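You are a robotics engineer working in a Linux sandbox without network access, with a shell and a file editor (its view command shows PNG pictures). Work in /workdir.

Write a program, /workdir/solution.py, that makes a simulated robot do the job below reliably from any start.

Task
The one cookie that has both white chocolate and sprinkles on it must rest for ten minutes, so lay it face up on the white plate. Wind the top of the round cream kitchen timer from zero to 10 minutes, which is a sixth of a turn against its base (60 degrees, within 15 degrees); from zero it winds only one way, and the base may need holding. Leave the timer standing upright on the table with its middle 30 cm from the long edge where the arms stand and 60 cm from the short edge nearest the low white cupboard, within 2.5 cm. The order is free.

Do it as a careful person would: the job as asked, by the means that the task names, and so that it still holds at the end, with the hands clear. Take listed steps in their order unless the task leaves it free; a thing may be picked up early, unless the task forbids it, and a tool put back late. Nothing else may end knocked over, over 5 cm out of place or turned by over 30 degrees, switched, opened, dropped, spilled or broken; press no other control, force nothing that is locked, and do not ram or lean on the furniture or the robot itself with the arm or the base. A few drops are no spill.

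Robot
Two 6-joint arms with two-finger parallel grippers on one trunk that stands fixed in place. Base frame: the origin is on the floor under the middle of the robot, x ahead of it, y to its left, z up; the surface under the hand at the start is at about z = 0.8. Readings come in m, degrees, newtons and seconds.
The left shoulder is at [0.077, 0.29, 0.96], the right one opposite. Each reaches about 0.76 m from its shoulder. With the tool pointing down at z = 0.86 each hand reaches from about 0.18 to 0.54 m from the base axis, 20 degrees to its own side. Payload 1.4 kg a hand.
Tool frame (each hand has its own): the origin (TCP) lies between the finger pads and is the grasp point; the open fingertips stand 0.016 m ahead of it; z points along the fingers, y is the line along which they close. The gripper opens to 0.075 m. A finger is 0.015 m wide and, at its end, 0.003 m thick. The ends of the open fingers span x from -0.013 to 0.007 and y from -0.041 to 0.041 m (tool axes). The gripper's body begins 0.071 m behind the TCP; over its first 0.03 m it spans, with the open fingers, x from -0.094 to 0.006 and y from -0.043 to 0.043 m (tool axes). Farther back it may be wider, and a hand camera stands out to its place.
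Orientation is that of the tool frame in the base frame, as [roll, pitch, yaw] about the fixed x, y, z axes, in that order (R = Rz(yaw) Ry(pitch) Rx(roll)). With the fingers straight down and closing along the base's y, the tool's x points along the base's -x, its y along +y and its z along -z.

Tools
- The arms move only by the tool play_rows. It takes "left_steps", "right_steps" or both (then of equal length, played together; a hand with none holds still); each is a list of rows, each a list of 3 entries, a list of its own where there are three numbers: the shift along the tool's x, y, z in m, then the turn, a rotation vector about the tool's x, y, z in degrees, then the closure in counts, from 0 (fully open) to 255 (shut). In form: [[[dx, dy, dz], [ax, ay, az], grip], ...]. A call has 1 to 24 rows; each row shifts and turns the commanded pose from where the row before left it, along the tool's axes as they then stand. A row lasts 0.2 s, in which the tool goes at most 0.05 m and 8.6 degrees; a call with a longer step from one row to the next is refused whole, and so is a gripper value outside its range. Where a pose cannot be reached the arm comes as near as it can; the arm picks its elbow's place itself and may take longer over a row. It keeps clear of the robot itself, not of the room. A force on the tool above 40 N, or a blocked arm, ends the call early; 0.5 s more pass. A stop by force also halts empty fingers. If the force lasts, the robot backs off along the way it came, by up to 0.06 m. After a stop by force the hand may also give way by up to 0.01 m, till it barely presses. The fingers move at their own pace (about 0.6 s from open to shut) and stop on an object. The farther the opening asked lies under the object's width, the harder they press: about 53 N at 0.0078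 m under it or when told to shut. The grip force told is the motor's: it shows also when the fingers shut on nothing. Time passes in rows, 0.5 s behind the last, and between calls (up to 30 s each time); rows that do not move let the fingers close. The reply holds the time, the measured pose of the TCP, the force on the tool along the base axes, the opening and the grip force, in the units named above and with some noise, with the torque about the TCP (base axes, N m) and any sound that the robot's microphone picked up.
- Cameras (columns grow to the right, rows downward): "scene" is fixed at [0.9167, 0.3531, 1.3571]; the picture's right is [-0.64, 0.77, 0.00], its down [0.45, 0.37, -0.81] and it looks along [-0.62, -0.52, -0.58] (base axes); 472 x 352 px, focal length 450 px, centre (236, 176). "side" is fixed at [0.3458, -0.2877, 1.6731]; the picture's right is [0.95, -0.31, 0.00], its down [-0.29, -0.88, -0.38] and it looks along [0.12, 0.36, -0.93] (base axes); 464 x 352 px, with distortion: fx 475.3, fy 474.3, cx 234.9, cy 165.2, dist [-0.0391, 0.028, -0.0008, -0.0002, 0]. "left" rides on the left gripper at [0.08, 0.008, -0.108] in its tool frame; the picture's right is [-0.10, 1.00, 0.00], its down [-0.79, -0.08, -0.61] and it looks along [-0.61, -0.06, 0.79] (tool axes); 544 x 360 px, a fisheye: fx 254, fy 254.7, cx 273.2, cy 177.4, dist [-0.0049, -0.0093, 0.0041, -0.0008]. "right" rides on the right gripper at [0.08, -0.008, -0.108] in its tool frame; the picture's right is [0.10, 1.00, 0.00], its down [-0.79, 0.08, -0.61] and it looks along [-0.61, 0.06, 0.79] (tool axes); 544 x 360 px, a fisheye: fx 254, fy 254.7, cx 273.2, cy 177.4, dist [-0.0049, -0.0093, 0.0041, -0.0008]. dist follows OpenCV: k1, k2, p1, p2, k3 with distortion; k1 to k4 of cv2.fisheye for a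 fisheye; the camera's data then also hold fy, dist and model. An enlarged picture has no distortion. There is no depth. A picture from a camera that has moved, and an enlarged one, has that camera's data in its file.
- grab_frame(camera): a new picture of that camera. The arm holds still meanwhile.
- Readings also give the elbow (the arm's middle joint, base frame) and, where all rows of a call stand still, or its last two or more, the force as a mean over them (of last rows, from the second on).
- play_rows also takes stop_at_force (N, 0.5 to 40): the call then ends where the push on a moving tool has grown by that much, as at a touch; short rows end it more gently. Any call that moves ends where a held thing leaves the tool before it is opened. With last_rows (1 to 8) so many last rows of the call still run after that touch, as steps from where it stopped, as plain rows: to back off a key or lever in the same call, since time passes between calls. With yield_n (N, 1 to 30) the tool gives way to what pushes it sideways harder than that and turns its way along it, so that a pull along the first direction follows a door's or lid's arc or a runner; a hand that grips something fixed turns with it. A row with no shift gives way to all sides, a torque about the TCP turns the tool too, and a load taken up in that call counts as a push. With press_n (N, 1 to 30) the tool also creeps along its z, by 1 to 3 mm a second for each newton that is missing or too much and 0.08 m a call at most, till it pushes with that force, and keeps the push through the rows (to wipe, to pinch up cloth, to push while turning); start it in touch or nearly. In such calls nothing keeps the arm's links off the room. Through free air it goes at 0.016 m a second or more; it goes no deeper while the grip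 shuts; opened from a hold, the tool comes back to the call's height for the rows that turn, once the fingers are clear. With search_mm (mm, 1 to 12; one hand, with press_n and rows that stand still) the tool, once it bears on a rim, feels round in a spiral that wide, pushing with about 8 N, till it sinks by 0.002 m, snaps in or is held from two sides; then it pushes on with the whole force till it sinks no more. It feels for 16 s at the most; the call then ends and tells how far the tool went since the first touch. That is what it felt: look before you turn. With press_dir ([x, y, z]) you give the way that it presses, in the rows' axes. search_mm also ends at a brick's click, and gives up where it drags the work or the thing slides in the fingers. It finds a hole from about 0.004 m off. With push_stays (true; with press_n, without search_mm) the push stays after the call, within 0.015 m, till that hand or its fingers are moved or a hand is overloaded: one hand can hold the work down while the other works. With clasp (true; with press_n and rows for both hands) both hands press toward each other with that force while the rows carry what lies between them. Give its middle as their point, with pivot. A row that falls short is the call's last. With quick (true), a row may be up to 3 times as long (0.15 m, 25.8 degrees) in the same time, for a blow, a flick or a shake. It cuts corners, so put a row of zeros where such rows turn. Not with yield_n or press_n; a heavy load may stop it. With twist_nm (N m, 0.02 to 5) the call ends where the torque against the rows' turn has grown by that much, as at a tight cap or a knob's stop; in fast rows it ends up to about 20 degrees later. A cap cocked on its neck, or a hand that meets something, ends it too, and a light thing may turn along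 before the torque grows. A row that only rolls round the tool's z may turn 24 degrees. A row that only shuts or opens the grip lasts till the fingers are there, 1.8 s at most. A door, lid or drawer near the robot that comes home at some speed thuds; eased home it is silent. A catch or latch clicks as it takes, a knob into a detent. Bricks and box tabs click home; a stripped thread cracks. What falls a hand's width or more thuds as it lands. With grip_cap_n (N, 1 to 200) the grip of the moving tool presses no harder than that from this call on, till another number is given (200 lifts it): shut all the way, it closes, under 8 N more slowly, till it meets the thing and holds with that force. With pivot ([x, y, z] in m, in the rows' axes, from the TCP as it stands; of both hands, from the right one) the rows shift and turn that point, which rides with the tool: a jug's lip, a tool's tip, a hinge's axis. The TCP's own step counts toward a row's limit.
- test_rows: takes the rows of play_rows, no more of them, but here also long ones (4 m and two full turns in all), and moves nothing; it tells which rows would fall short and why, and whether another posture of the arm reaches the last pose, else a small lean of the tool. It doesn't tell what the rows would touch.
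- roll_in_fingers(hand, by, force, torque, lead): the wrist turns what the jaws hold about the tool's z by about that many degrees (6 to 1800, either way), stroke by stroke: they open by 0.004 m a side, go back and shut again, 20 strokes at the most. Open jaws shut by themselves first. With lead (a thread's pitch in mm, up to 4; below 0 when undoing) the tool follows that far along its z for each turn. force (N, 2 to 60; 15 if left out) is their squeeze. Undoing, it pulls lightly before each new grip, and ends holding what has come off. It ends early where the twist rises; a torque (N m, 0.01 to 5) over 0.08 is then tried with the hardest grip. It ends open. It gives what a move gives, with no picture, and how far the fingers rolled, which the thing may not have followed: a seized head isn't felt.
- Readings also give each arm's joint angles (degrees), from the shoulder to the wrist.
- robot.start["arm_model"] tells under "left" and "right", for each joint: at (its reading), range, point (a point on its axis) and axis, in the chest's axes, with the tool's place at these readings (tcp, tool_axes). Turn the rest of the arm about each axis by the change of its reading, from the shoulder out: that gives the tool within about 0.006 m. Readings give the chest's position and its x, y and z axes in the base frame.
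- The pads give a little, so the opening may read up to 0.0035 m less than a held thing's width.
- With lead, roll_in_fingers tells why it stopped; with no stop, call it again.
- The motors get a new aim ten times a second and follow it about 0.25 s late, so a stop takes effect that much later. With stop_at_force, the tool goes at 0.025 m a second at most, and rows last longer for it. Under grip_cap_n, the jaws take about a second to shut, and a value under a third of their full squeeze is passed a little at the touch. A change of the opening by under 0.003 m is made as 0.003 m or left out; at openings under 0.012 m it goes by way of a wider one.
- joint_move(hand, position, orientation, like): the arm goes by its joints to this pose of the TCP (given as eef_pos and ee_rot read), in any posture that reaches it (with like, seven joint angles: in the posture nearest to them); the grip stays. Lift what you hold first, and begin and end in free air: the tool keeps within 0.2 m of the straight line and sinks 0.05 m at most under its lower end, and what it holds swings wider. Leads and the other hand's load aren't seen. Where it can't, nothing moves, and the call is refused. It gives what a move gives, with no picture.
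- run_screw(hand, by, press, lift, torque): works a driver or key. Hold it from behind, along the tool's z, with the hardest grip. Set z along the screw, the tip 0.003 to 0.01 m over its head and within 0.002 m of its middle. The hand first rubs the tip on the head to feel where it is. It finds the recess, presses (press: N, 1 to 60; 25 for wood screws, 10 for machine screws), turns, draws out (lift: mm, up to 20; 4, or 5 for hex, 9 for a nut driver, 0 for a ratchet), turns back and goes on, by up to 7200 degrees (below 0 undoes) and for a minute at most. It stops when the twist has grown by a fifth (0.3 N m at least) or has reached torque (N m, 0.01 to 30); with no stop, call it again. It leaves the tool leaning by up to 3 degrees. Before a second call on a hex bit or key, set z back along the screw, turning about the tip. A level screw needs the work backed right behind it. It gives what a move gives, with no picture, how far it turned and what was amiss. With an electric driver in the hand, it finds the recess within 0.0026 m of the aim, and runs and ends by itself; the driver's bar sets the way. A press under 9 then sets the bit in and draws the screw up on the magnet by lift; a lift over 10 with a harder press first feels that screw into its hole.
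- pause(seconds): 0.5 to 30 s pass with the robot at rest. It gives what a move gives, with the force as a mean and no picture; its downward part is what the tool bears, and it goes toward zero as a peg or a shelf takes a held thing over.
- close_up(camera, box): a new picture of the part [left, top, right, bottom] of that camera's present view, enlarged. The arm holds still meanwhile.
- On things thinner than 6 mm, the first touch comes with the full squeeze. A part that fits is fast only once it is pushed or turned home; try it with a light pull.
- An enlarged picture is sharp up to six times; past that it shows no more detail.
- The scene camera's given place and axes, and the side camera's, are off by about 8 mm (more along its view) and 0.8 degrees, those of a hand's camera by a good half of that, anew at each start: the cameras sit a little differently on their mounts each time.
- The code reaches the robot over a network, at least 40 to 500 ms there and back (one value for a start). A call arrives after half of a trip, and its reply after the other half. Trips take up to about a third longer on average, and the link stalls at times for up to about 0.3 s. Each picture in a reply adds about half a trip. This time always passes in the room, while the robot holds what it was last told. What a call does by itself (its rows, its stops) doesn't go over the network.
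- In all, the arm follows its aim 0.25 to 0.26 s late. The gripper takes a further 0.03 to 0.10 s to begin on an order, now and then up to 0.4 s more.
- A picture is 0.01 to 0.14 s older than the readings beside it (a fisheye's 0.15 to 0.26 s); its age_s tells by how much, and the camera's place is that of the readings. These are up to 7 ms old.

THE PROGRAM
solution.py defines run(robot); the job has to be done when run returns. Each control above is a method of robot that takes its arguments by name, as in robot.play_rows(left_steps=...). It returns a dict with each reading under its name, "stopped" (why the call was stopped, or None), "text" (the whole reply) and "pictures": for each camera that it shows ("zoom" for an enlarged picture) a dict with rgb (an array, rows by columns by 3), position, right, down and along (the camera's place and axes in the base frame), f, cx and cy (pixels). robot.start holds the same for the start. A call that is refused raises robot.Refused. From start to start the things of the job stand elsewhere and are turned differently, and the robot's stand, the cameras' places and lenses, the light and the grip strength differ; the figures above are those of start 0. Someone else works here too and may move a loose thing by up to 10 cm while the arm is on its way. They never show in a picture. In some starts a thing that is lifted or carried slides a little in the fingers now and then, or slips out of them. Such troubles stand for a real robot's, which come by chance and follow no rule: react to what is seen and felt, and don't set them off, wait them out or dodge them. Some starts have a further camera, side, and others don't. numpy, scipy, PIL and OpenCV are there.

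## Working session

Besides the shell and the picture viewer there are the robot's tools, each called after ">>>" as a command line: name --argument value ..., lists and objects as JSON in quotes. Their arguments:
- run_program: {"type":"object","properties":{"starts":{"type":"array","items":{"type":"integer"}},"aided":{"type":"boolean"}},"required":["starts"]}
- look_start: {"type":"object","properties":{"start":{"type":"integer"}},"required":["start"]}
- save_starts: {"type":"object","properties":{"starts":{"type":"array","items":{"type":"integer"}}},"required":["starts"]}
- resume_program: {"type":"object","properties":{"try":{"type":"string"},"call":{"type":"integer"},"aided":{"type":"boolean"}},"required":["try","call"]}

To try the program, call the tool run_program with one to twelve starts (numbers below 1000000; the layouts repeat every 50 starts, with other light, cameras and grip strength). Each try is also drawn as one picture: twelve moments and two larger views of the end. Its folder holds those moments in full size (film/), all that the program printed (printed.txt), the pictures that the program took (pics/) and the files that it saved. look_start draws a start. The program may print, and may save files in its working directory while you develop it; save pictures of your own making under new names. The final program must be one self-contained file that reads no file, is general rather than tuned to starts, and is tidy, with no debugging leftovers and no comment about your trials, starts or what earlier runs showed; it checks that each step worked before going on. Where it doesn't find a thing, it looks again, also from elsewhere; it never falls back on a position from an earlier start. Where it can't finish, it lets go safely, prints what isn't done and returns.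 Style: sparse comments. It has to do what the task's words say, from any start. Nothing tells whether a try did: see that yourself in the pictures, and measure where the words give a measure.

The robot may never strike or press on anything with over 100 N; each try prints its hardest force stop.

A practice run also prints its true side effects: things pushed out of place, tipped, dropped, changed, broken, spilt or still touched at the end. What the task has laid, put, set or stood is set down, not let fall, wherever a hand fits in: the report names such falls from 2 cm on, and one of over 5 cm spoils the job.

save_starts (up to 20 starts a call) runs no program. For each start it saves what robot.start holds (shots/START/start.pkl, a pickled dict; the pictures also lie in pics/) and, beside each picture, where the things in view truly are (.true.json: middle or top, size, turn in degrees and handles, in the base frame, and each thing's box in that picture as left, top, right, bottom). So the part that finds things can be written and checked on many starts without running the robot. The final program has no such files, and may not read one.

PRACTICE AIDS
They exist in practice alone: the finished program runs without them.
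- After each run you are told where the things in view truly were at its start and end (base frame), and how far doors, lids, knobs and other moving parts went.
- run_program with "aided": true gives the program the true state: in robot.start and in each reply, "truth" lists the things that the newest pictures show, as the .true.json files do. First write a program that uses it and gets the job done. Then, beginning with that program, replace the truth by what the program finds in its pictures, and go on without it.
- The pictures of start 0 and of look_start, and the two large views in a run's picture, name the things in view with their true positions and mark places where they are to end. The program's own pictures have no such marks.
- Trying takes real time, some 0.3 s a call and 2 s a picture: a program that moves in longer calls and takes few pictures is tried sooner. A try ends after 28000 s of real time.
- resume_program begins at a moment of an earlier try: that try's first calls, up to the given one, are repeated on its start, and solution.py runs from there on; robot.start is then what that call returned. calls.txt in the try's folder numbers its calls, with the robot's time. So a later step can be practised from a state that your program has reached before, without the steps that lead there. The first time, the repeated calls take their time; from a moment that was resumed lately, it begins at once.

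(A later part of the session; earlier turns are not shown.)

View /workdir/runs/087_start329/film.png

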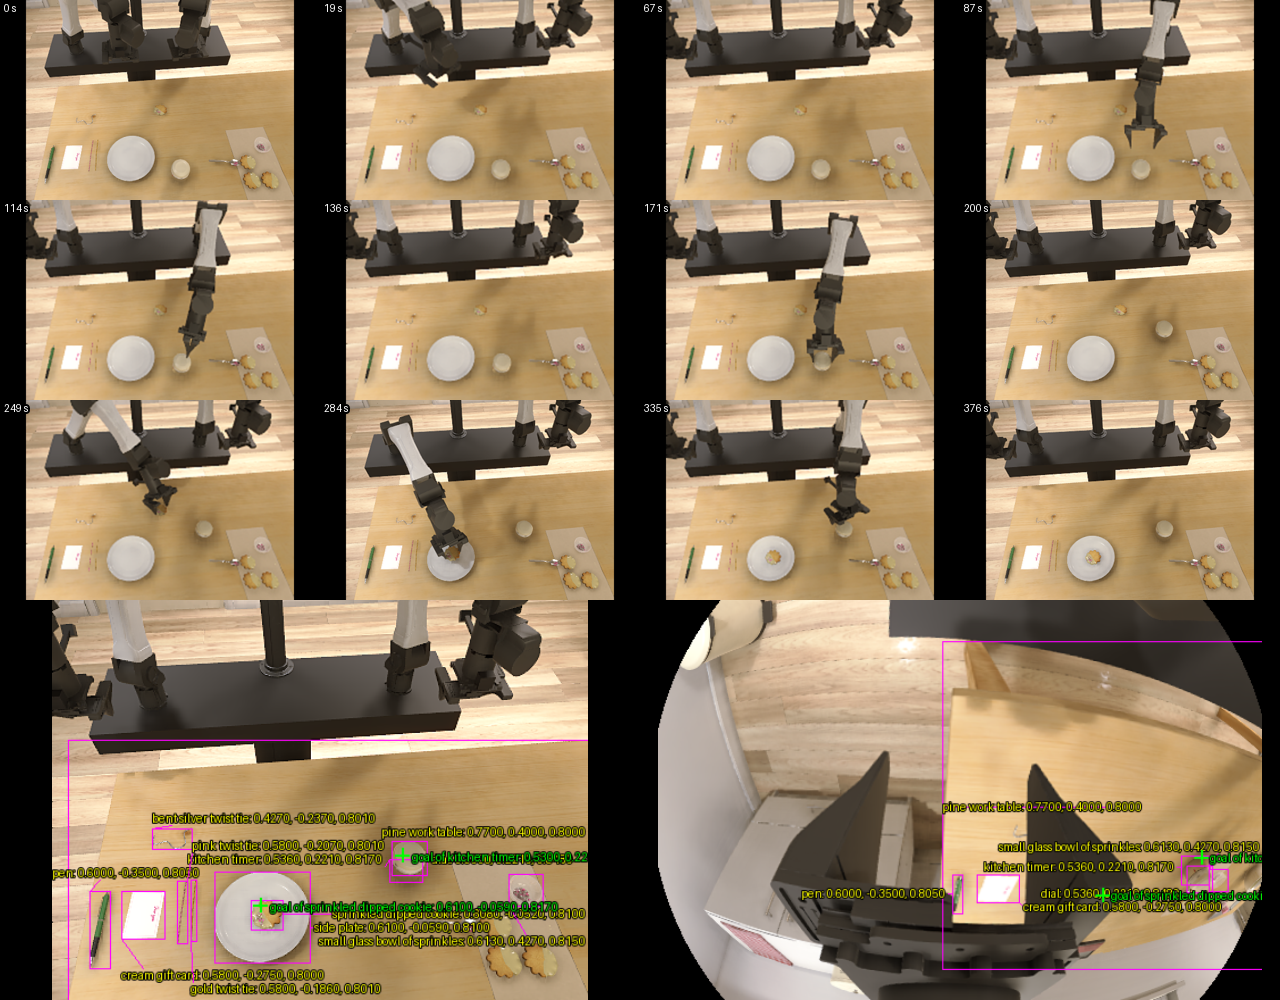

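>>> run_program --starts '[1000,1002,1003,1004,1005,1006,1007,1008,1009,1010,1011,1013]'

```text
start 1000: the program ran to its end; ended at 369 s after 234 calls; force stops 0; side effects: none; picture: runs/088_start1000/film.png
truly, at the start (base frame, m): sprinkled dipped cookie middle [0.39, -0.184, 0.804], turned -176.0 degrees; side plate middle [0.529, -0.103, 0.81], turned -87.0 degrees; dial middle [0.641, 0.067, 0.848], turned to 0.0 degrees (shut 0.0, open 355.0); kitchen timer middle [0.641, 0.067, 0.817], turned 165.0 degrees; pine work table top [0.77, 0.3, 0.8], turned -90.0 degrees; bent silver twist tie middle [0.427, -0.337, 0.801]; gold twist tie middle [0.58, -0.286, 0.801]; pink twist tie middle [0.58, -0.307, 0.801]; cream gift card middle [0.58, -0.375, 0.8], turned -4.0 degrees; small glass bowl of sprinkles middle [0.613, 0.327, 0.815], turned -90.0 degrees; small steel spoon middle [0.656, 0.174, 0.805], turned -102.0 degrees; near right dipped cookie middle [0.665, 0.26, 0.804], turned -90.0 degrees
truly, at the end (base frame, m): sprinkled dipped cookie middle [0.53, -0.106, 0.81], turned -174.0 degrees; side plate middle [0.529, -0.103, 0.81], turned -87.0 degrees; dial middle [0.532, 0.119, 0.848], turned to 62.3 degrees (shut 0.0, open 355.0); kitchen timer middle [0.532, 0.119, 0.817], turned -162.0 degrees; pine work table top [0.77, 0.3, 0.8], turned -90.0 degrees; bent silver twist tie middle [0.427, -0.337, 0.801]; cream gift card middle [0.58, -0.375, 0.8], turned -4.0 degrees; pink twist tie middle [0.58, -0.307, 0.801]; gold twist tie middle [0.58, -0.286, 0.801]; stirring spoon middle [0.525, 0.63, 0.807], turned -82.0 degrees; pen middle [0.6, -0.45, 0.805], turned -2.0 degrees; small glass bowl of sprinkles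 middle [0.613, 0.327, 0.815], turned -90.0 degrees
truly, parts that move: dial turns from 0 (shut) to 355 (open) degrees: 0 at the start, 0 to 63.9 on the way, 62.3 at the end
Looking again: the timer is no longer where it was.
Looking again: the left arm was stopped: stopped in row 4 (left hand): the held thing left the tool; the commanded pose is now the measured one.
Done.

start 1002: the program ran to its end; ended at 326 s after 192 calls; force stops 0; side effects: none; picture: runs/088_start1002/film.png
truly, at the start (base frame, m): sprinkled dipped cookie middle [0.415, 0.008, 0.804], turned 77.0 degrees; side plate middle [0.487, -0.178, 0.81], turned 167.0 degrees; dial middle [0.566, 0.016, 0.848], turned to 0.0 degrees (shut 0.0, open 355.0); kitchen timer middle [0.566, 0.016, 0.817], turned 98.0 degrees; bent silver twist tie middle [0.377, -0.337, 0.801]; small steel spoon middle [0.606, 0.174, 0.805], turned -102.0 degrees; small glass bowl of sprinkles middle [0.563, 0.327, 0.815], turned -90.0 degrees; near right dipped cookie middle [0.615, 0.26, 0.804], turned -90.0 degrees; gold twist tie middle [0.53, -0.286, 0.801]; pink twist tie middle [0.53, -0.307, 0.801]; sheet of baking paper middle [0.62, 0.294, 0.8], its own corners [[0.477, 0.373, 0.8], [0.478, 0.214, 0.8], [0.763, 0.215, 0.8], [0.762, 0.374, 0.8]], 100% lying open; far right dipped cookie middle [0.68, 0.251, 0.804], turned -90.0 degrees; cream gift card middle [0.53, -0.375, 0.8], turned -4.0 degrees
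truly, at the end (base frame, m): sprinkled dipped cookie middle [0.479, -0.184, 0.81], turned 70.0 degrees; side plate middle [0.488, -0.18, 0.81], turned 167.0 degrees; dial middle [0.483, 0.119, 0.848], turned to 63.0 degrees (shut 0.0, open 355.0); kitchen timer middle [0.483, 0.119, 0.817], turned -177.0 degrees; pine work table top [0.72, 0.3, 0.8], turned -90.0 degrees; bent silver twist tie middle [0.377, -0.337, 0.801]; cream gift card middle [0.53, -0.375, 0.8], turned -4.0 degrees; pink twist tie middle [0.53, -0.307, 0.801]; gold twist tie middle [0.53, -0.286, 0.801]; pen middle [0.55, -0.45, 0.805], turned -2.0 degrees; stirring spoon middle [0.475, 0.63, 0.807], turned -82.0 degrees; small glass bowl of sprinkles middle [0.563, 0.327, 0.815], turned -90.0 degrees
truly, parts that move: dial turns from 0 (shut) to 355 (open) degrees: 0 at the start, 0 to 64.7 on the way, 63 at the end
Done.

start 1003: the program ran to its end; ended at 302 s after 180 calls; force stops 0; side effects: none; picture: runs/088_start1003/film.png
truly, at the start (base frame, m): sprinkled dipped cookie middle [0.336, -0.016, 0.804], turned 85.0 degrees; side plate middle [0.599, -0.107, 0.81], turned 16.0 degrees; dial middle [0.442, 0.095, 0.848], turned to 0.0 degrees (shut 0.0, open 355.0); kitchen timer middle [0.442, 0.095, 0.817], turned 69.0 degrees; pine work table top [0.72, 0.35, 0.8], turned -90.0 degrees; bent silver twist tie middle [0.377, -0.287, 0.801]; gold twist tie middle [0.53, -0.236, 0.801]; pink twist tie middle [0.53, -0.256, 0.801]; small steel spoon middle [0.606, 0.224, 0.805], turned -102.0 degrees; small glass bowl of sprinkles middle [0.563, 0.377, 0.815], turned -90.0 degrees; cream gift card middle [0.53, -0.325, 0.8], turned -4.0 degrees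; near right dipped cookie middle [0.615, 0.31, 0.804], turned -90.0 degrees; sheet of baking paper middle [0.62, 0.344, 0.8], its own corners [[0.477, 0.424, 0.8], [0.478, 0.265, 0.8], [0.763, 0.265, 0.8], [0.762, 0.424, 0.8]], 100% lying open
truly, at the end (base frame, m): sprinkled dipped cookie middle [0.605, -0.104, 0.81], turned 69.0 degrees; side plate middle [0.599, -0.107, 0.81], turned 15.0 degrees; dial middle [0.484, 0.171, 0.848], turned to 62.7 degrees (shut 0.0, open 355.0); kitchen timer middle [0.484, 0.171, 0.817], turned -170.0 degrees; pine work table top [0.72, 0.35, 0.8], turned -90.0 degrees; bent silver twist tie middle [0.377, -0.287, 0.801]; cream gift card middle [0.53, -0.325, 0.8], turned -4.0 degrees; small glass bowl of sprinkles middle [0.563, 0.377, 0.815], turned -90.0 degrees; pen middle [0.55, -0.4, 0.805], turned -2.0 degrees; pink twist tie middle [0.53, -0.256, 0.801]; gold twist tie middle [0.53, -0.236, 0.801]; stirring spoon middle [0.475, 0.68, 0.807], turned -82.0 degrees; near right dipped cookie middle [0.615, 0.31, 0.804], turned -90.0 degrees; sheet of baking paper middle [0.62, 0.344, 0.8], its own corners [[0.477, 0.424, 0.8], [0.478, 0.265, 0.8], [0.763, 0.265, 0.8], [0.762, 0.424, 0.8]], 100% lying open
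truly, parts that move: dial turns from 0 (shut) to 355 (open) degrees: 0 at the start, 0 to 64.4 on the way, 62.7 at the end
Done.

start 1004: the program ran to its end; ended at 337 s after 182 calls; force stops 0; side effects: none; picture: runs/088_start1004/film.png
truly, at the start (base frame, m): sprinkled dipped cookie middle [0.402, -0.034, 0.804], turned 8.0 degrees; side plate middle [0.586, -0.118, 0.81], turned 6.0 degrees; dial middle [0.663, 0.039, 0.848], turned to 0.0 degrees (shut 0.0, open 355.0); kitchen timer middle [0.663, 0.039, 0.817], turned 42.0 degrees; pine work table top [0.77, 0.35, 0.8], turned -90.0 degrees; bent silver twist tie middle [0.427, -0.287, 0.801]; gold twist tie middle [0.58, -0.236, 0.801]; pink twist tie middle [0.58, -0.257, 0.801]; cream gift card middle [0.58, -0.325, 0.8], turned -4.0 degrees; small steel spoon middle [0.656, 0.224, 0.805], turned -102.0 degrees; pen middle [0.6, -0.4, 0.805], turned -2.0 degrees; small glass bowl of sprinkles middle [0.613, 0.377, 0.815], turned -90.0 degrees
truly, at the end (base frame, m): sprinkled dipped cookie middle [0.586, -0.117, 0.81], turned 1.0 degrees; side plate middle [0.586, -0.118, 0.81], turned 6.0 degrees; dial middle [0.532, 0.17, 0.848], turned to 61.6 degrees (shut 0.0, open 355.0); kitchen timer middle [0.532, 0.17, 0.817], turned -30.0 degrees; pine work table top [0.77, 0.35, 0.8], turned -90.0 degrees; bent silver twist tie middle [0.427, -0.287, 0.801]; cream gift card middle [0.58, -0.325, 0.8], turned -4.0 degrees; pen middle [0.6, -0.4, 0.805], turned -2.0 degrees; pink twist tie middle [0.58, -0.257, 0.801]; small glass bowl of sprinkles middle [0.613, 0.377, 0.815], turned -90.0 degrees; gold twist tie middle [0.58, -0.236, 0.801]
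truly, parts that move: dial turns from 0 (shut) to 355 (open) degrees: 0 at the start, 0 to 64 on the way, 61.6 at the end
Done.

start 1005: the program ran to its end; ended at 347 s after 203 calls; force stops 0; side effects: none; picture: runs/088_start1005/film.png
truly, at the start (base frame, m): sprinkled dipped cookie middle [0.506, -0.206, 0.804], turned 90.0 degrees; side plate middle [0.68, -0.14, 0.81], turned -90.0 degrees; dial middle [0.679, 0.004, 0.848], turned to 0.0 degrees (shut 0.0, open 355.0); kitchen timer middle [0.679, 0.004, 0.817], turned -113.0 degrees; pine work table top [0.82, 0.35, 0.8], turned -90.0 degrees; bent silver twist tie middle [0.477, -0.287, 0.801]
truly, at the end (base frame, m): sprinkled dipped cookie middle [0.682, -0.139, 0.81], turned 92.0 degrees; side plate middle [0.68, -0.14, 0.81], turned -90.0 degrees; dial middle [0.586, 0.169, 0.848], turned to 60.5 degrees (shut 0.0, open 355.0); kitchen timer middle [0.586, 0.169, 0.817], turned -102.0 degrees; pine work table top [0.82, 0.35, 0.8], turned -90.0 degrees; bent silver twist tie middle [0.477, -0.287, 0.801]
truly, parts that move: dial turns from 0 (shut) to 355 (open) degrees: 0 at the start, 0 to 62.5 on the way, 60.5 at the end; peg jaw turns from 0 (shut) to 14 (open) degrees: -0 at the start, -0 to -0 on the way, -0 at the end
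Done.

start 1006: the program ran to its end; ended at 344 s after 190 calls; force stops 0; side effects: none; picture: runs/088_start1006/film.png
truly, at the start (base frame, m): sprinkled dipped cookie middle [0.36, 0.008, 0.804], turned 2.0 degrees; side plate middle [0.526, -0.109, 0.81], turned 10.0 degrees; dial middle [0.502, 0.099, 0.848], turned to 0.0 degrees (shut 0.0, open 355.0); kitchen timer middle [0.502, 0.099, 0.817], turned -87.0 degrees; pine work table top [0.77, 0.35, 0.8], turned -90.0 degrees; bent silver twist tie middle [0.427, -0.287, 0.801]; gold twist tie middle [0.58, -0.236, 0.801]; pink twist tie middle [0.58, -0.257, 0.801]; small steel spoon middle [0.656, 0.224, 0.805], turned -102.0 degrees; small glass bowl of sprinkles middle [0.613, 0.377, 0.815], turned -90.0 degrees; cream gift card middle [0.58, -0.325, 0.8], turned -4.0 degrees; near right dipped cookie middle [0.665, 0.31, 0.804], turned -90.0 degrees; sheet of baking paper middle [0.67, 0.344, 0.8], its own corners [[0.527, 0.423, 0.8], [0.528, 0.264, 0.8], [0.813, 0.265, 0.8], [0.812, 0.424, 0.8]], 100% lying open; pen middle [0.6, -0.4, 0.805], turned -2.0 degrees; far right dipped cookie middle [0.73, 0.301, 0.804], turned -90.0 degrees
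truly, at the end (base frame, m): sprinkled dipped cookie middle [0.525, -0.108, 0.81], turned -12.0 degrees; side plate middle [0.526, -0.11, 0.81], turned 10.0 degrees; dial middle [0.531, 0.167, 0.848], turned to 62.6 degrees (shut 0.0, open 355.0); kitchen timer middle [0.531, 0.167, 0.817], turned -73.0 degrees; pine work table top [0.77, 0.35, 0.8], turned -90.0 degrees; bent silver twist tie middle [0.427, -0.287, 0.801]; cream gift card middle [0.58, -0.325, 0.8], turned -4.0 degrees; pen middle [0.6, -0.4, 0.805], turned -2.0 degrees; pink twist tie middle [0.58, -0.257, 0.801]; small glass bowl of sprinkles middle [0.613, 0.377, 0.815], turned -90.0 degrees; gold twist tie middle [0.58, -0.236, 0.801]; stirring spoon middle [0.525, 0.68, 0.807], turned -82.0 degrees
truly, parts that move: dial turns from 0 (shut) to 355 (open) degrees: 0 at the start, 0 to 64.7 on the way, 62.6 at the end
Looking again: the timer is no longer where it was.
Done.

start 1007: the program ran to its end; ended at 361 s after 197 calls; force stops 0; side effects: none; picture: runs/088_start1007/film.png
truly, at the start (base frame, m): sprinkled dipped cookie middle [0.378, -0.089, 0.804], turned 174.0 degrees; side plate middle [0.625, -0.053, 0.81], turned -64.0 degrees; dial middle [0.679, 0.124, 0.848], turned to 0.0 degrees (shut 0.0, open 355.0); kitchen timer middle [0.679, 0.124, 0.817], turned 145.0 degrees; pine work table top [0.77, 0.4, 0.8], turned -90.0 degrees; bent silver twist tie middle [0.427, -0.237, 0.801]; small steel spoon middle [0.656, 0.274, 0.805], turned -102.0 degrees; small glass bowl of sprinkles middle [0.613, 0.427, 0.815], turned -90.0 degrees; pen middle [0.6, -0.35, 0.805], turned -2.0 degrees; near right dipped cookie middle [0.665, 0.36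, 0.804], turned -90.0 degrees; cream gift card middle [0.58, -0.275, 0.8], turned -4.0 degrees; sheet of baking paper middle [0.67, 0.394, 0.8], its own corners [[0.527, 0.473, 0.8], [0.528, 0.314, 0.8], [0.813, 0.315, 0.8], [0.812, 0.474, 0.8]], 100% lying open; pink twist tie middle [0.58, -0.207, 0.801]
truly, at the end (base frame, m): sprinkled dipped cookie middle [0.638, -0.052, 0.81], turned 165.0 degrees; side plate middle [0.625, -0.053, 0.81], turned -64.0 degrees; dial middle [0.533, 0.215, 0.848], turned to 63.1 degrees (shut 0.0, open 355.0); kitchen timer middle [0.533, 0.215, 0.817], turned -159.0 degrees; pine work table top [0.77, 0.4, 0.8], turned -90.0 degrees; bent silver twist tie middle [0.427, -0.237, 0.801]; cream gift card middle [0.58, -0.275, 0.8], turned -4.0 degrees; pen middle [0.6, -0.35, 0.805], turned -2.0 degrees; small glass bowl of sprinkles middle [0.613, 0.427, 0.815], turned -90.0 degrees; pink twist tie middle [0.58, -0.207, 0.801]; gold twist tie middle [0.58, -0.186, 0.801]
truly, parts that move: dial turns from 0 (shut) to 355 (open) degrees: 0 at the start, 0 to 64.9 on the way, 63.1 at the end
Looking again: the timer is no longer where it was.
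Done.

start 1008: the program ran to its end; ended at 278 s after 173 calls; force stops 0; side effects: none; picture: runs/088_start1008/film.png
truly, at the start (base frame, m): sprinkled dipped cookie middle [0.446, -0.066, 0.804], turned 175.0 degrees; side plate middle [0.585, -0.145, 0.81], turned 179.0 degrees; dial middle [0.48, 0.078, 0.848], turned to 0.0 degrees (shut 0.0, open 355.0); kitchen timer middle [0.48, 0.078, 0.817], turned 27.0 degrees; pine work table top [0.72, 0.35, 0.8], turned -90.0 degrees; bent silver twist tie middle [0.377, -0.287, 0.801]; gold twist tie middle [0.53, -0.236, 0.801]; pink twist tie middle [0.53, -0.257, 0.801]; cream gift card middle [0.53, -0.325, 0.8], turned -4.0 degrees; small steel spoon middle [0.606, 0.224, 0.805], turned -102.0 degrees; small glass bowl of sprinkles middle [0.563, 0.377, 0.815], turned -90.0 degrees; near right dipped cookie middle [0.615, 0.31, 0.804], turned -90.0 degrees; pen middle [0.55, -0.4, 0.805], turned -2.0 degrees; sheet of baking paper middle [0.62, 0.344, 0.8], its own corners [[0.477, 0.423, 0.8], [0.478, 0.264, 0.8], [0.763, 0.265, 0.8], [0.762, 0.424, 0.8]], 100% lying open; far right dipped cookie middle [0.68, 0.301, 0.804], turned -90.0 degrees
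truly, at the end (base frame, m): sprinkled dipped cookie middle [0.588, -0.142, 0.81], turned 160.0 degrees; side plate middle [0.585, -0.145, 0.81], turned 179.0 degrees; dial middle [0.48, 0.175, 0.848], turned to 62.0 degrees (shut 0.0, open 355.0); kitchen timer middle [0.48, 0.175, 0.817], turned -42.0 degrees; pine work table top [0.72, 0.35, 0.8], turned -90.0 degrees; bent silver twist tie middle [0.377, -0.287, 0.801]; cream gift card middle [0.53, -0.325, 0.8], turned -4.0 degrees; pen middle [0.55, -0.4, 0.805], turned -2.0 degrees; small glass bowl of sprinkles middle [0.563, 0.377, 0.815], turned -90.0 degrees; pink twist tie middle [0.53, -0.257, 0.801]; gold twist tie middle [0.53, -0.236, 0.801]; stirring spoon middle [0.475, 0.68, 0.807], turned -82.0 degrees; near right dipped cookie middle [0.615, 0.31, 0.804], turned -90.0 degrees; sheet of baking paper middle [0.62, 0.344, 0.8], its own corners [[0.477, 0.423, 0.8], [0.478, 0.264, 0.8], [0.763, 0.265, 0.8], [0.762, 0.424, 0.8]], 100% lying open; small steel spoon middle [0.606, 0.224, 0.805], turned -102.0 degrees
truly, parts that move: dial turns from 0 (shut) to 355 (open) degrees: 0 at the start, 0 to 63.9 on the way, 62 at the end
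Done.

start 1009: the program ran to its end; ended at 362 s after 230 calls; force stops 0; side effects: none; picture: runs/088_start1009/film.png
truly, at the start (base frame, m): sprinkled dipped cookie middle [0.493, -0.162, 0.804], turned -55.0 degrees; side plate middle [0.664, -0.114, 0.81], turned 78.0 degrees; dial middle [0.53, 0.126, 0.848], turned to 0.0 degrees (shut 0.0, open 355.0); kitchen timer middle [0.53, 0.126, 0.817], turned -107.0 degrees; pine work table top [0.82, 0.35, 0.8], turned -90.0 degrees; bent silver twist tie middle [0.477, -0.287, 0.801]; pen middle [0.65, -0.4, 0.805], turned -2.0 degrees; cream gift card middle [0.63, -0.325, 0.8], turned -4.0 degrees
truly, at the end (base frame, m): sprinkled dipped cookie middle [0.663, -0.109, 0.81], turned -53.0 degrees; side plate middle [0.664, -0.114, 0.81], turned 78.0 degrees; dial middle [0.583, 0.171, 0.848], turned to 60.9 degrees (shut 0.0, open 355.0); kitchen timer middle [0.583, 0.171, 0.817], turned -101.0 degrees; pine work table top [0.82, 0.35, 0.8], turned -90.0 degrees; bent silver twist tie middle [0.477, -0.287, 0.801]
truly, parts that move: dial turns from 0 (shut) to 355 (open) degrees: 0 at the start, 0 to 63.2 on the way, 60.9 at the end
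Looking again: the cookie is no longer where it was.
Done.

start 1010: the program ran to its end; ended at 388 s after 209 calls; force stops 0; side effects: none; picture: runs/088_start1010/film.png
truly, at the start (base frame, m): sprinkled dipped cookie middle [0.33, -0.052, 0.804], turned 93.0 degrees; side plate middle [0.588, -0.115, 0.81], turned 165.0 degrees; dial middle [0.439, -0.004, 0.848], turned to 0.0 degrees (shut 0.0, open 355.0); kitchen timer middle [0.439, -0.004, 0.817], turned 176.0 degrees; pine work table top [0.72, 0.35, 0.8], turned -90.0 degrees; bent silver twist tie middle [0.377, -0.287, 0.801]; gold twist tie middle [0.53, -0.236, 0.801]; pink twist tie middle [0.53, -0.257, 0.801]; cream gift card middle [0.53, -0.325, 0.8], turned -4.0 degrees; small steel spoon middle [0.606, 0.224, 0.805], turned -102.0 degrees; small glass bowl of sprinkles middle [0.563, 0.377, 0.815], turned -90.0 degrees; pen middle [0.55, -0.4, 0.805], turned -2.0 degrees; near right dipped cookie middle [0.615, 0.31, 0.804], turned -90.0 degrees; sheet of baking paper middle [0.62, 0.344, 0.8], its own corners [[0.477, 0.423, 0.8], [0.478, 0.264, 0.8], [0.763, 0.265, 0.8], [0.762, 0.424, 0.8]], 100% lying open
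truly, at the end (base frame, m): sprinkled dipped cookie middle [0.589, -0.111, 0.81], turned 81.0 degrees; side plate middle [0.588, -0.115, 0.81], turned 166.0 degrees; dial middle [0.48, 0.169, 0.848], turned to 61.7 degrees (shut 0.0, open 355.0); kitchen timer middle [0.48, 0.169, 0.817], turned -149.0 degrees; pine work table top [0.72, 0.35, 0.8], turned -90.0 degrees; bent silver twist tie middle [0.377, -0.287, 0.801]; cream gift card middle [0.53, -0.325, 0.8], turned -4.0 degrees; pen middle [0.55, -0.4, 0.805], turned -2.0 degrees; pink twist tie middle [0.53, -0.257, 0.801]; small glass bowl of sprinkles middle [0.563, 0.377, 0.815], turned -90.0 degrees; gold twist tie middle [0.53, -0.236, 0.801]; stirring spoon middle [0.475, 0.68, 0.807], turned -82.0 degrees; near right dipped cookie middle [0.615, 0.31, 0.804], turned -90.0 degrees; sheet of baking paper middle [0.62, 0.344, 0.8], its own corners [[0.477, 0.423, 0.8], [0.478, 0.264, 0.8], [0.763, 0.265, 0.8], [0.762, 0.424, 0.8]], 100% lying open; small steel spoon middle [0.606, 0.224, 0.805], turned -102.0 degrees
truly, parts that move: dial turns from 0 (shut) to 355 (open) degrees: 0 at the start, 0 to 63.5 on the way, 61.7 at the end
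Looking again: the timer is no longer where it was.
Done.

start 1011: the program ran to its end; ended at 351 s after 201 calls; force stops 0; side effects: none; picture: runs/088_start1011/film.png
truly, at the start (base frame, m): sprinkled dipped cookie middle [0.368, -0.036, 0.804], turned 149.0 degrees; side plate middle [0.582, -0.106, 0.81], turned -15.0 degrees; dial middle [0.467, 0.068, 0.848], turned to 0.0 degrees (shut 0.0, open 355.0); kitchen timer middle [0.467, 0.068, 0.817], turned -121.0 degrees; pine work table top [0.72, 0.35, 0.8], turned -90.0 degrees; bent silver twist tie middle [0.377, -0.287, 0.801]; pen middle [0.55, -0.4, 0.805], turned -2.0 degrees; cream gift card middle [0.53, -0.325, 0.8], turned -4.0 degrees; pink twist tie middle [0.53, -0.256, 0.801]; gold twist tie middle [0.53, -0.236, 0.801]; small steel spoon middle [0.606, 0.224, 0.805], turned -102.0 degrees; small glass bowl of sprinkles middle [0.563, 0.377, 0.815], turned -90.0 degrees; near right dipped cookie middle [0.615, 0.31, 0.804], turned -90.0 degrees; sheet of baking paper middle [0.62, 0.344, 0.8], its own corners [[0.477, 0.424, 0.8], [0.478, 0.265, 0.8], [0.763, 0.265, 0.8], [0.762, 0.424, 0.8]], 100% lying open
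truly, at the end (base frame, m): sprinkled dipped cookie middle [0.579, -0.096, 0.81], turned 135.0 degrees; side plate middle [0.582, -0.106, 0.81], turned -15.0 degrees; dial middle [0.482, 0.164, 0.848], turned to 62.4 degrees (shut 0.0, open 355.0); kitchen timer middle [0.482, 0.164, 0.817], turned -109.0 degrees; pine work table top [0.72, 0.35, 0.8], turned -90.0 degrees; bent silver twist tie middle [0.377, -0.287, 0.801]; cream gift card middle [0.53, -0.325, 0.8], turned -4.0 degrees; pen middle [0.55, -0.4, 0.805], turned -2.0 degrees; pink twist tie middle [0.53, -0.256, 0.801]; gold twist tie middle [0.53, -0.236, 0.801]; small glass bowl of sprinkles middle [0.563, 0.377, 0.815], turned -90.0 degrees; stirring spoon middle [0.475, 0.68, 0.807], turned -82.0 degrees; near right dipped cookie middle [0.615, 0.31, 0.804], turned -90.0 degrees; sheet of baking paper middle [0.62, 0.344, 0.8], its own corners [[0.477, 0.424, 0.8], [0.478, 0.265, 0.8], [0.763, 0.265, 0.8], [0.762, 0.424, 0.8]], 100% lying open; small steel spoon middle [0.606, 0.224, 0.805], turned -102.0 degrees
truly, parts that move: dial turns from 0 (shut) to 355 (open) degrees: 0 at the start, 0 to 64.4 on the way, 62.4 at the end
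Looking again: the cookie is no longer where it was.
Done.

start 1013: the program ran to its end; ended at 284 s after 169 calls; force stops 0; side effects: none; picture: runs/088_start1013/film.png
truly, at the start (base frame, m): sprinkled dipped cookie middle [0.513, -0.055, 0.804], turned 15.0 degrees; side plate middle [0.659, -0.156, 0.81], turned -86.0 degrees; dial middle [0.562, 0.053, 0.848], turned to 0.0 degrees (shut 0.0, open 355.0); kitchen timer middle [0.562, 0.053, 0.817], turned 149.0 degrees; pine work table top [0.77, 0.3, 0.8], turned -90.0 degrees; bent silver twist tie middle [0.427, -0.337, 0.801]; gold twist tie middle [0.58, -0.286, 0.801]; pink twist tie middle [0.58, -0.307, 0.801]; small glass bowl of sprinkles middle [0.613, 0.327, 0.815], turned -90.0 degrees; small steel spoon middle [0.656, 0.174, 0.805], turned -102.0 degrees; cream gift card middle [0.58, -0.375, 0.8], turned -4.0 degrees; near right dipped cookie middle [0.665, 0.26, 0.804], turned -90.0 degrees; sheet of baking paper middle [0.67, 0.294, 0.8], its own corners [[0.527, 0.373, 0.8], [0.528, 0.214, 0.8], [0.813, 0.215, 0.8], [0.812, 0.374, 0.8]], 100% lying open
truly, at the end (base frame, m): sprinkled dipped cookie middle [0.663, -0.148, 0.81], turned 1.0 degrees; side plate middle [0.659, -0.156, 0.81], turned -86.0 degrees; dial middle [0.53, 0.115, 0.848], turned to 62.1 degrees (shut 0.0, open 355.0); kitchen timer middle [0.53, 0.115, 0.817], turned -166.0 degrees; pine work table top [0.77, 0.3, 0.8], turned -90.0 degrees; bent silver twist tie middle [0.427, -0.337, 0.801]; cream gift card middle [0.58, -0.375, 0.8], turned -4.0 degrees; pink twist tie middle [0.58, -0.307, 0.801]; gold twist tie middle [0.58, -0.286, 0.801]; stirring spoon middle [0.525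, 0.63, 0.807], turned -82.0 degrees; pen middle [0.6, -0.45, 0.805], turned -2.0 degrees; small glass bowl of sprinkles middle [0.613, 0.327, 0.815], turned -90.0 degrees
truly, parts that move: dial turns from 0 (shut) to 355 (open) degrees: 0 at the start, 0 to 63.9 on the way, 62.1 at the end
Done.
```

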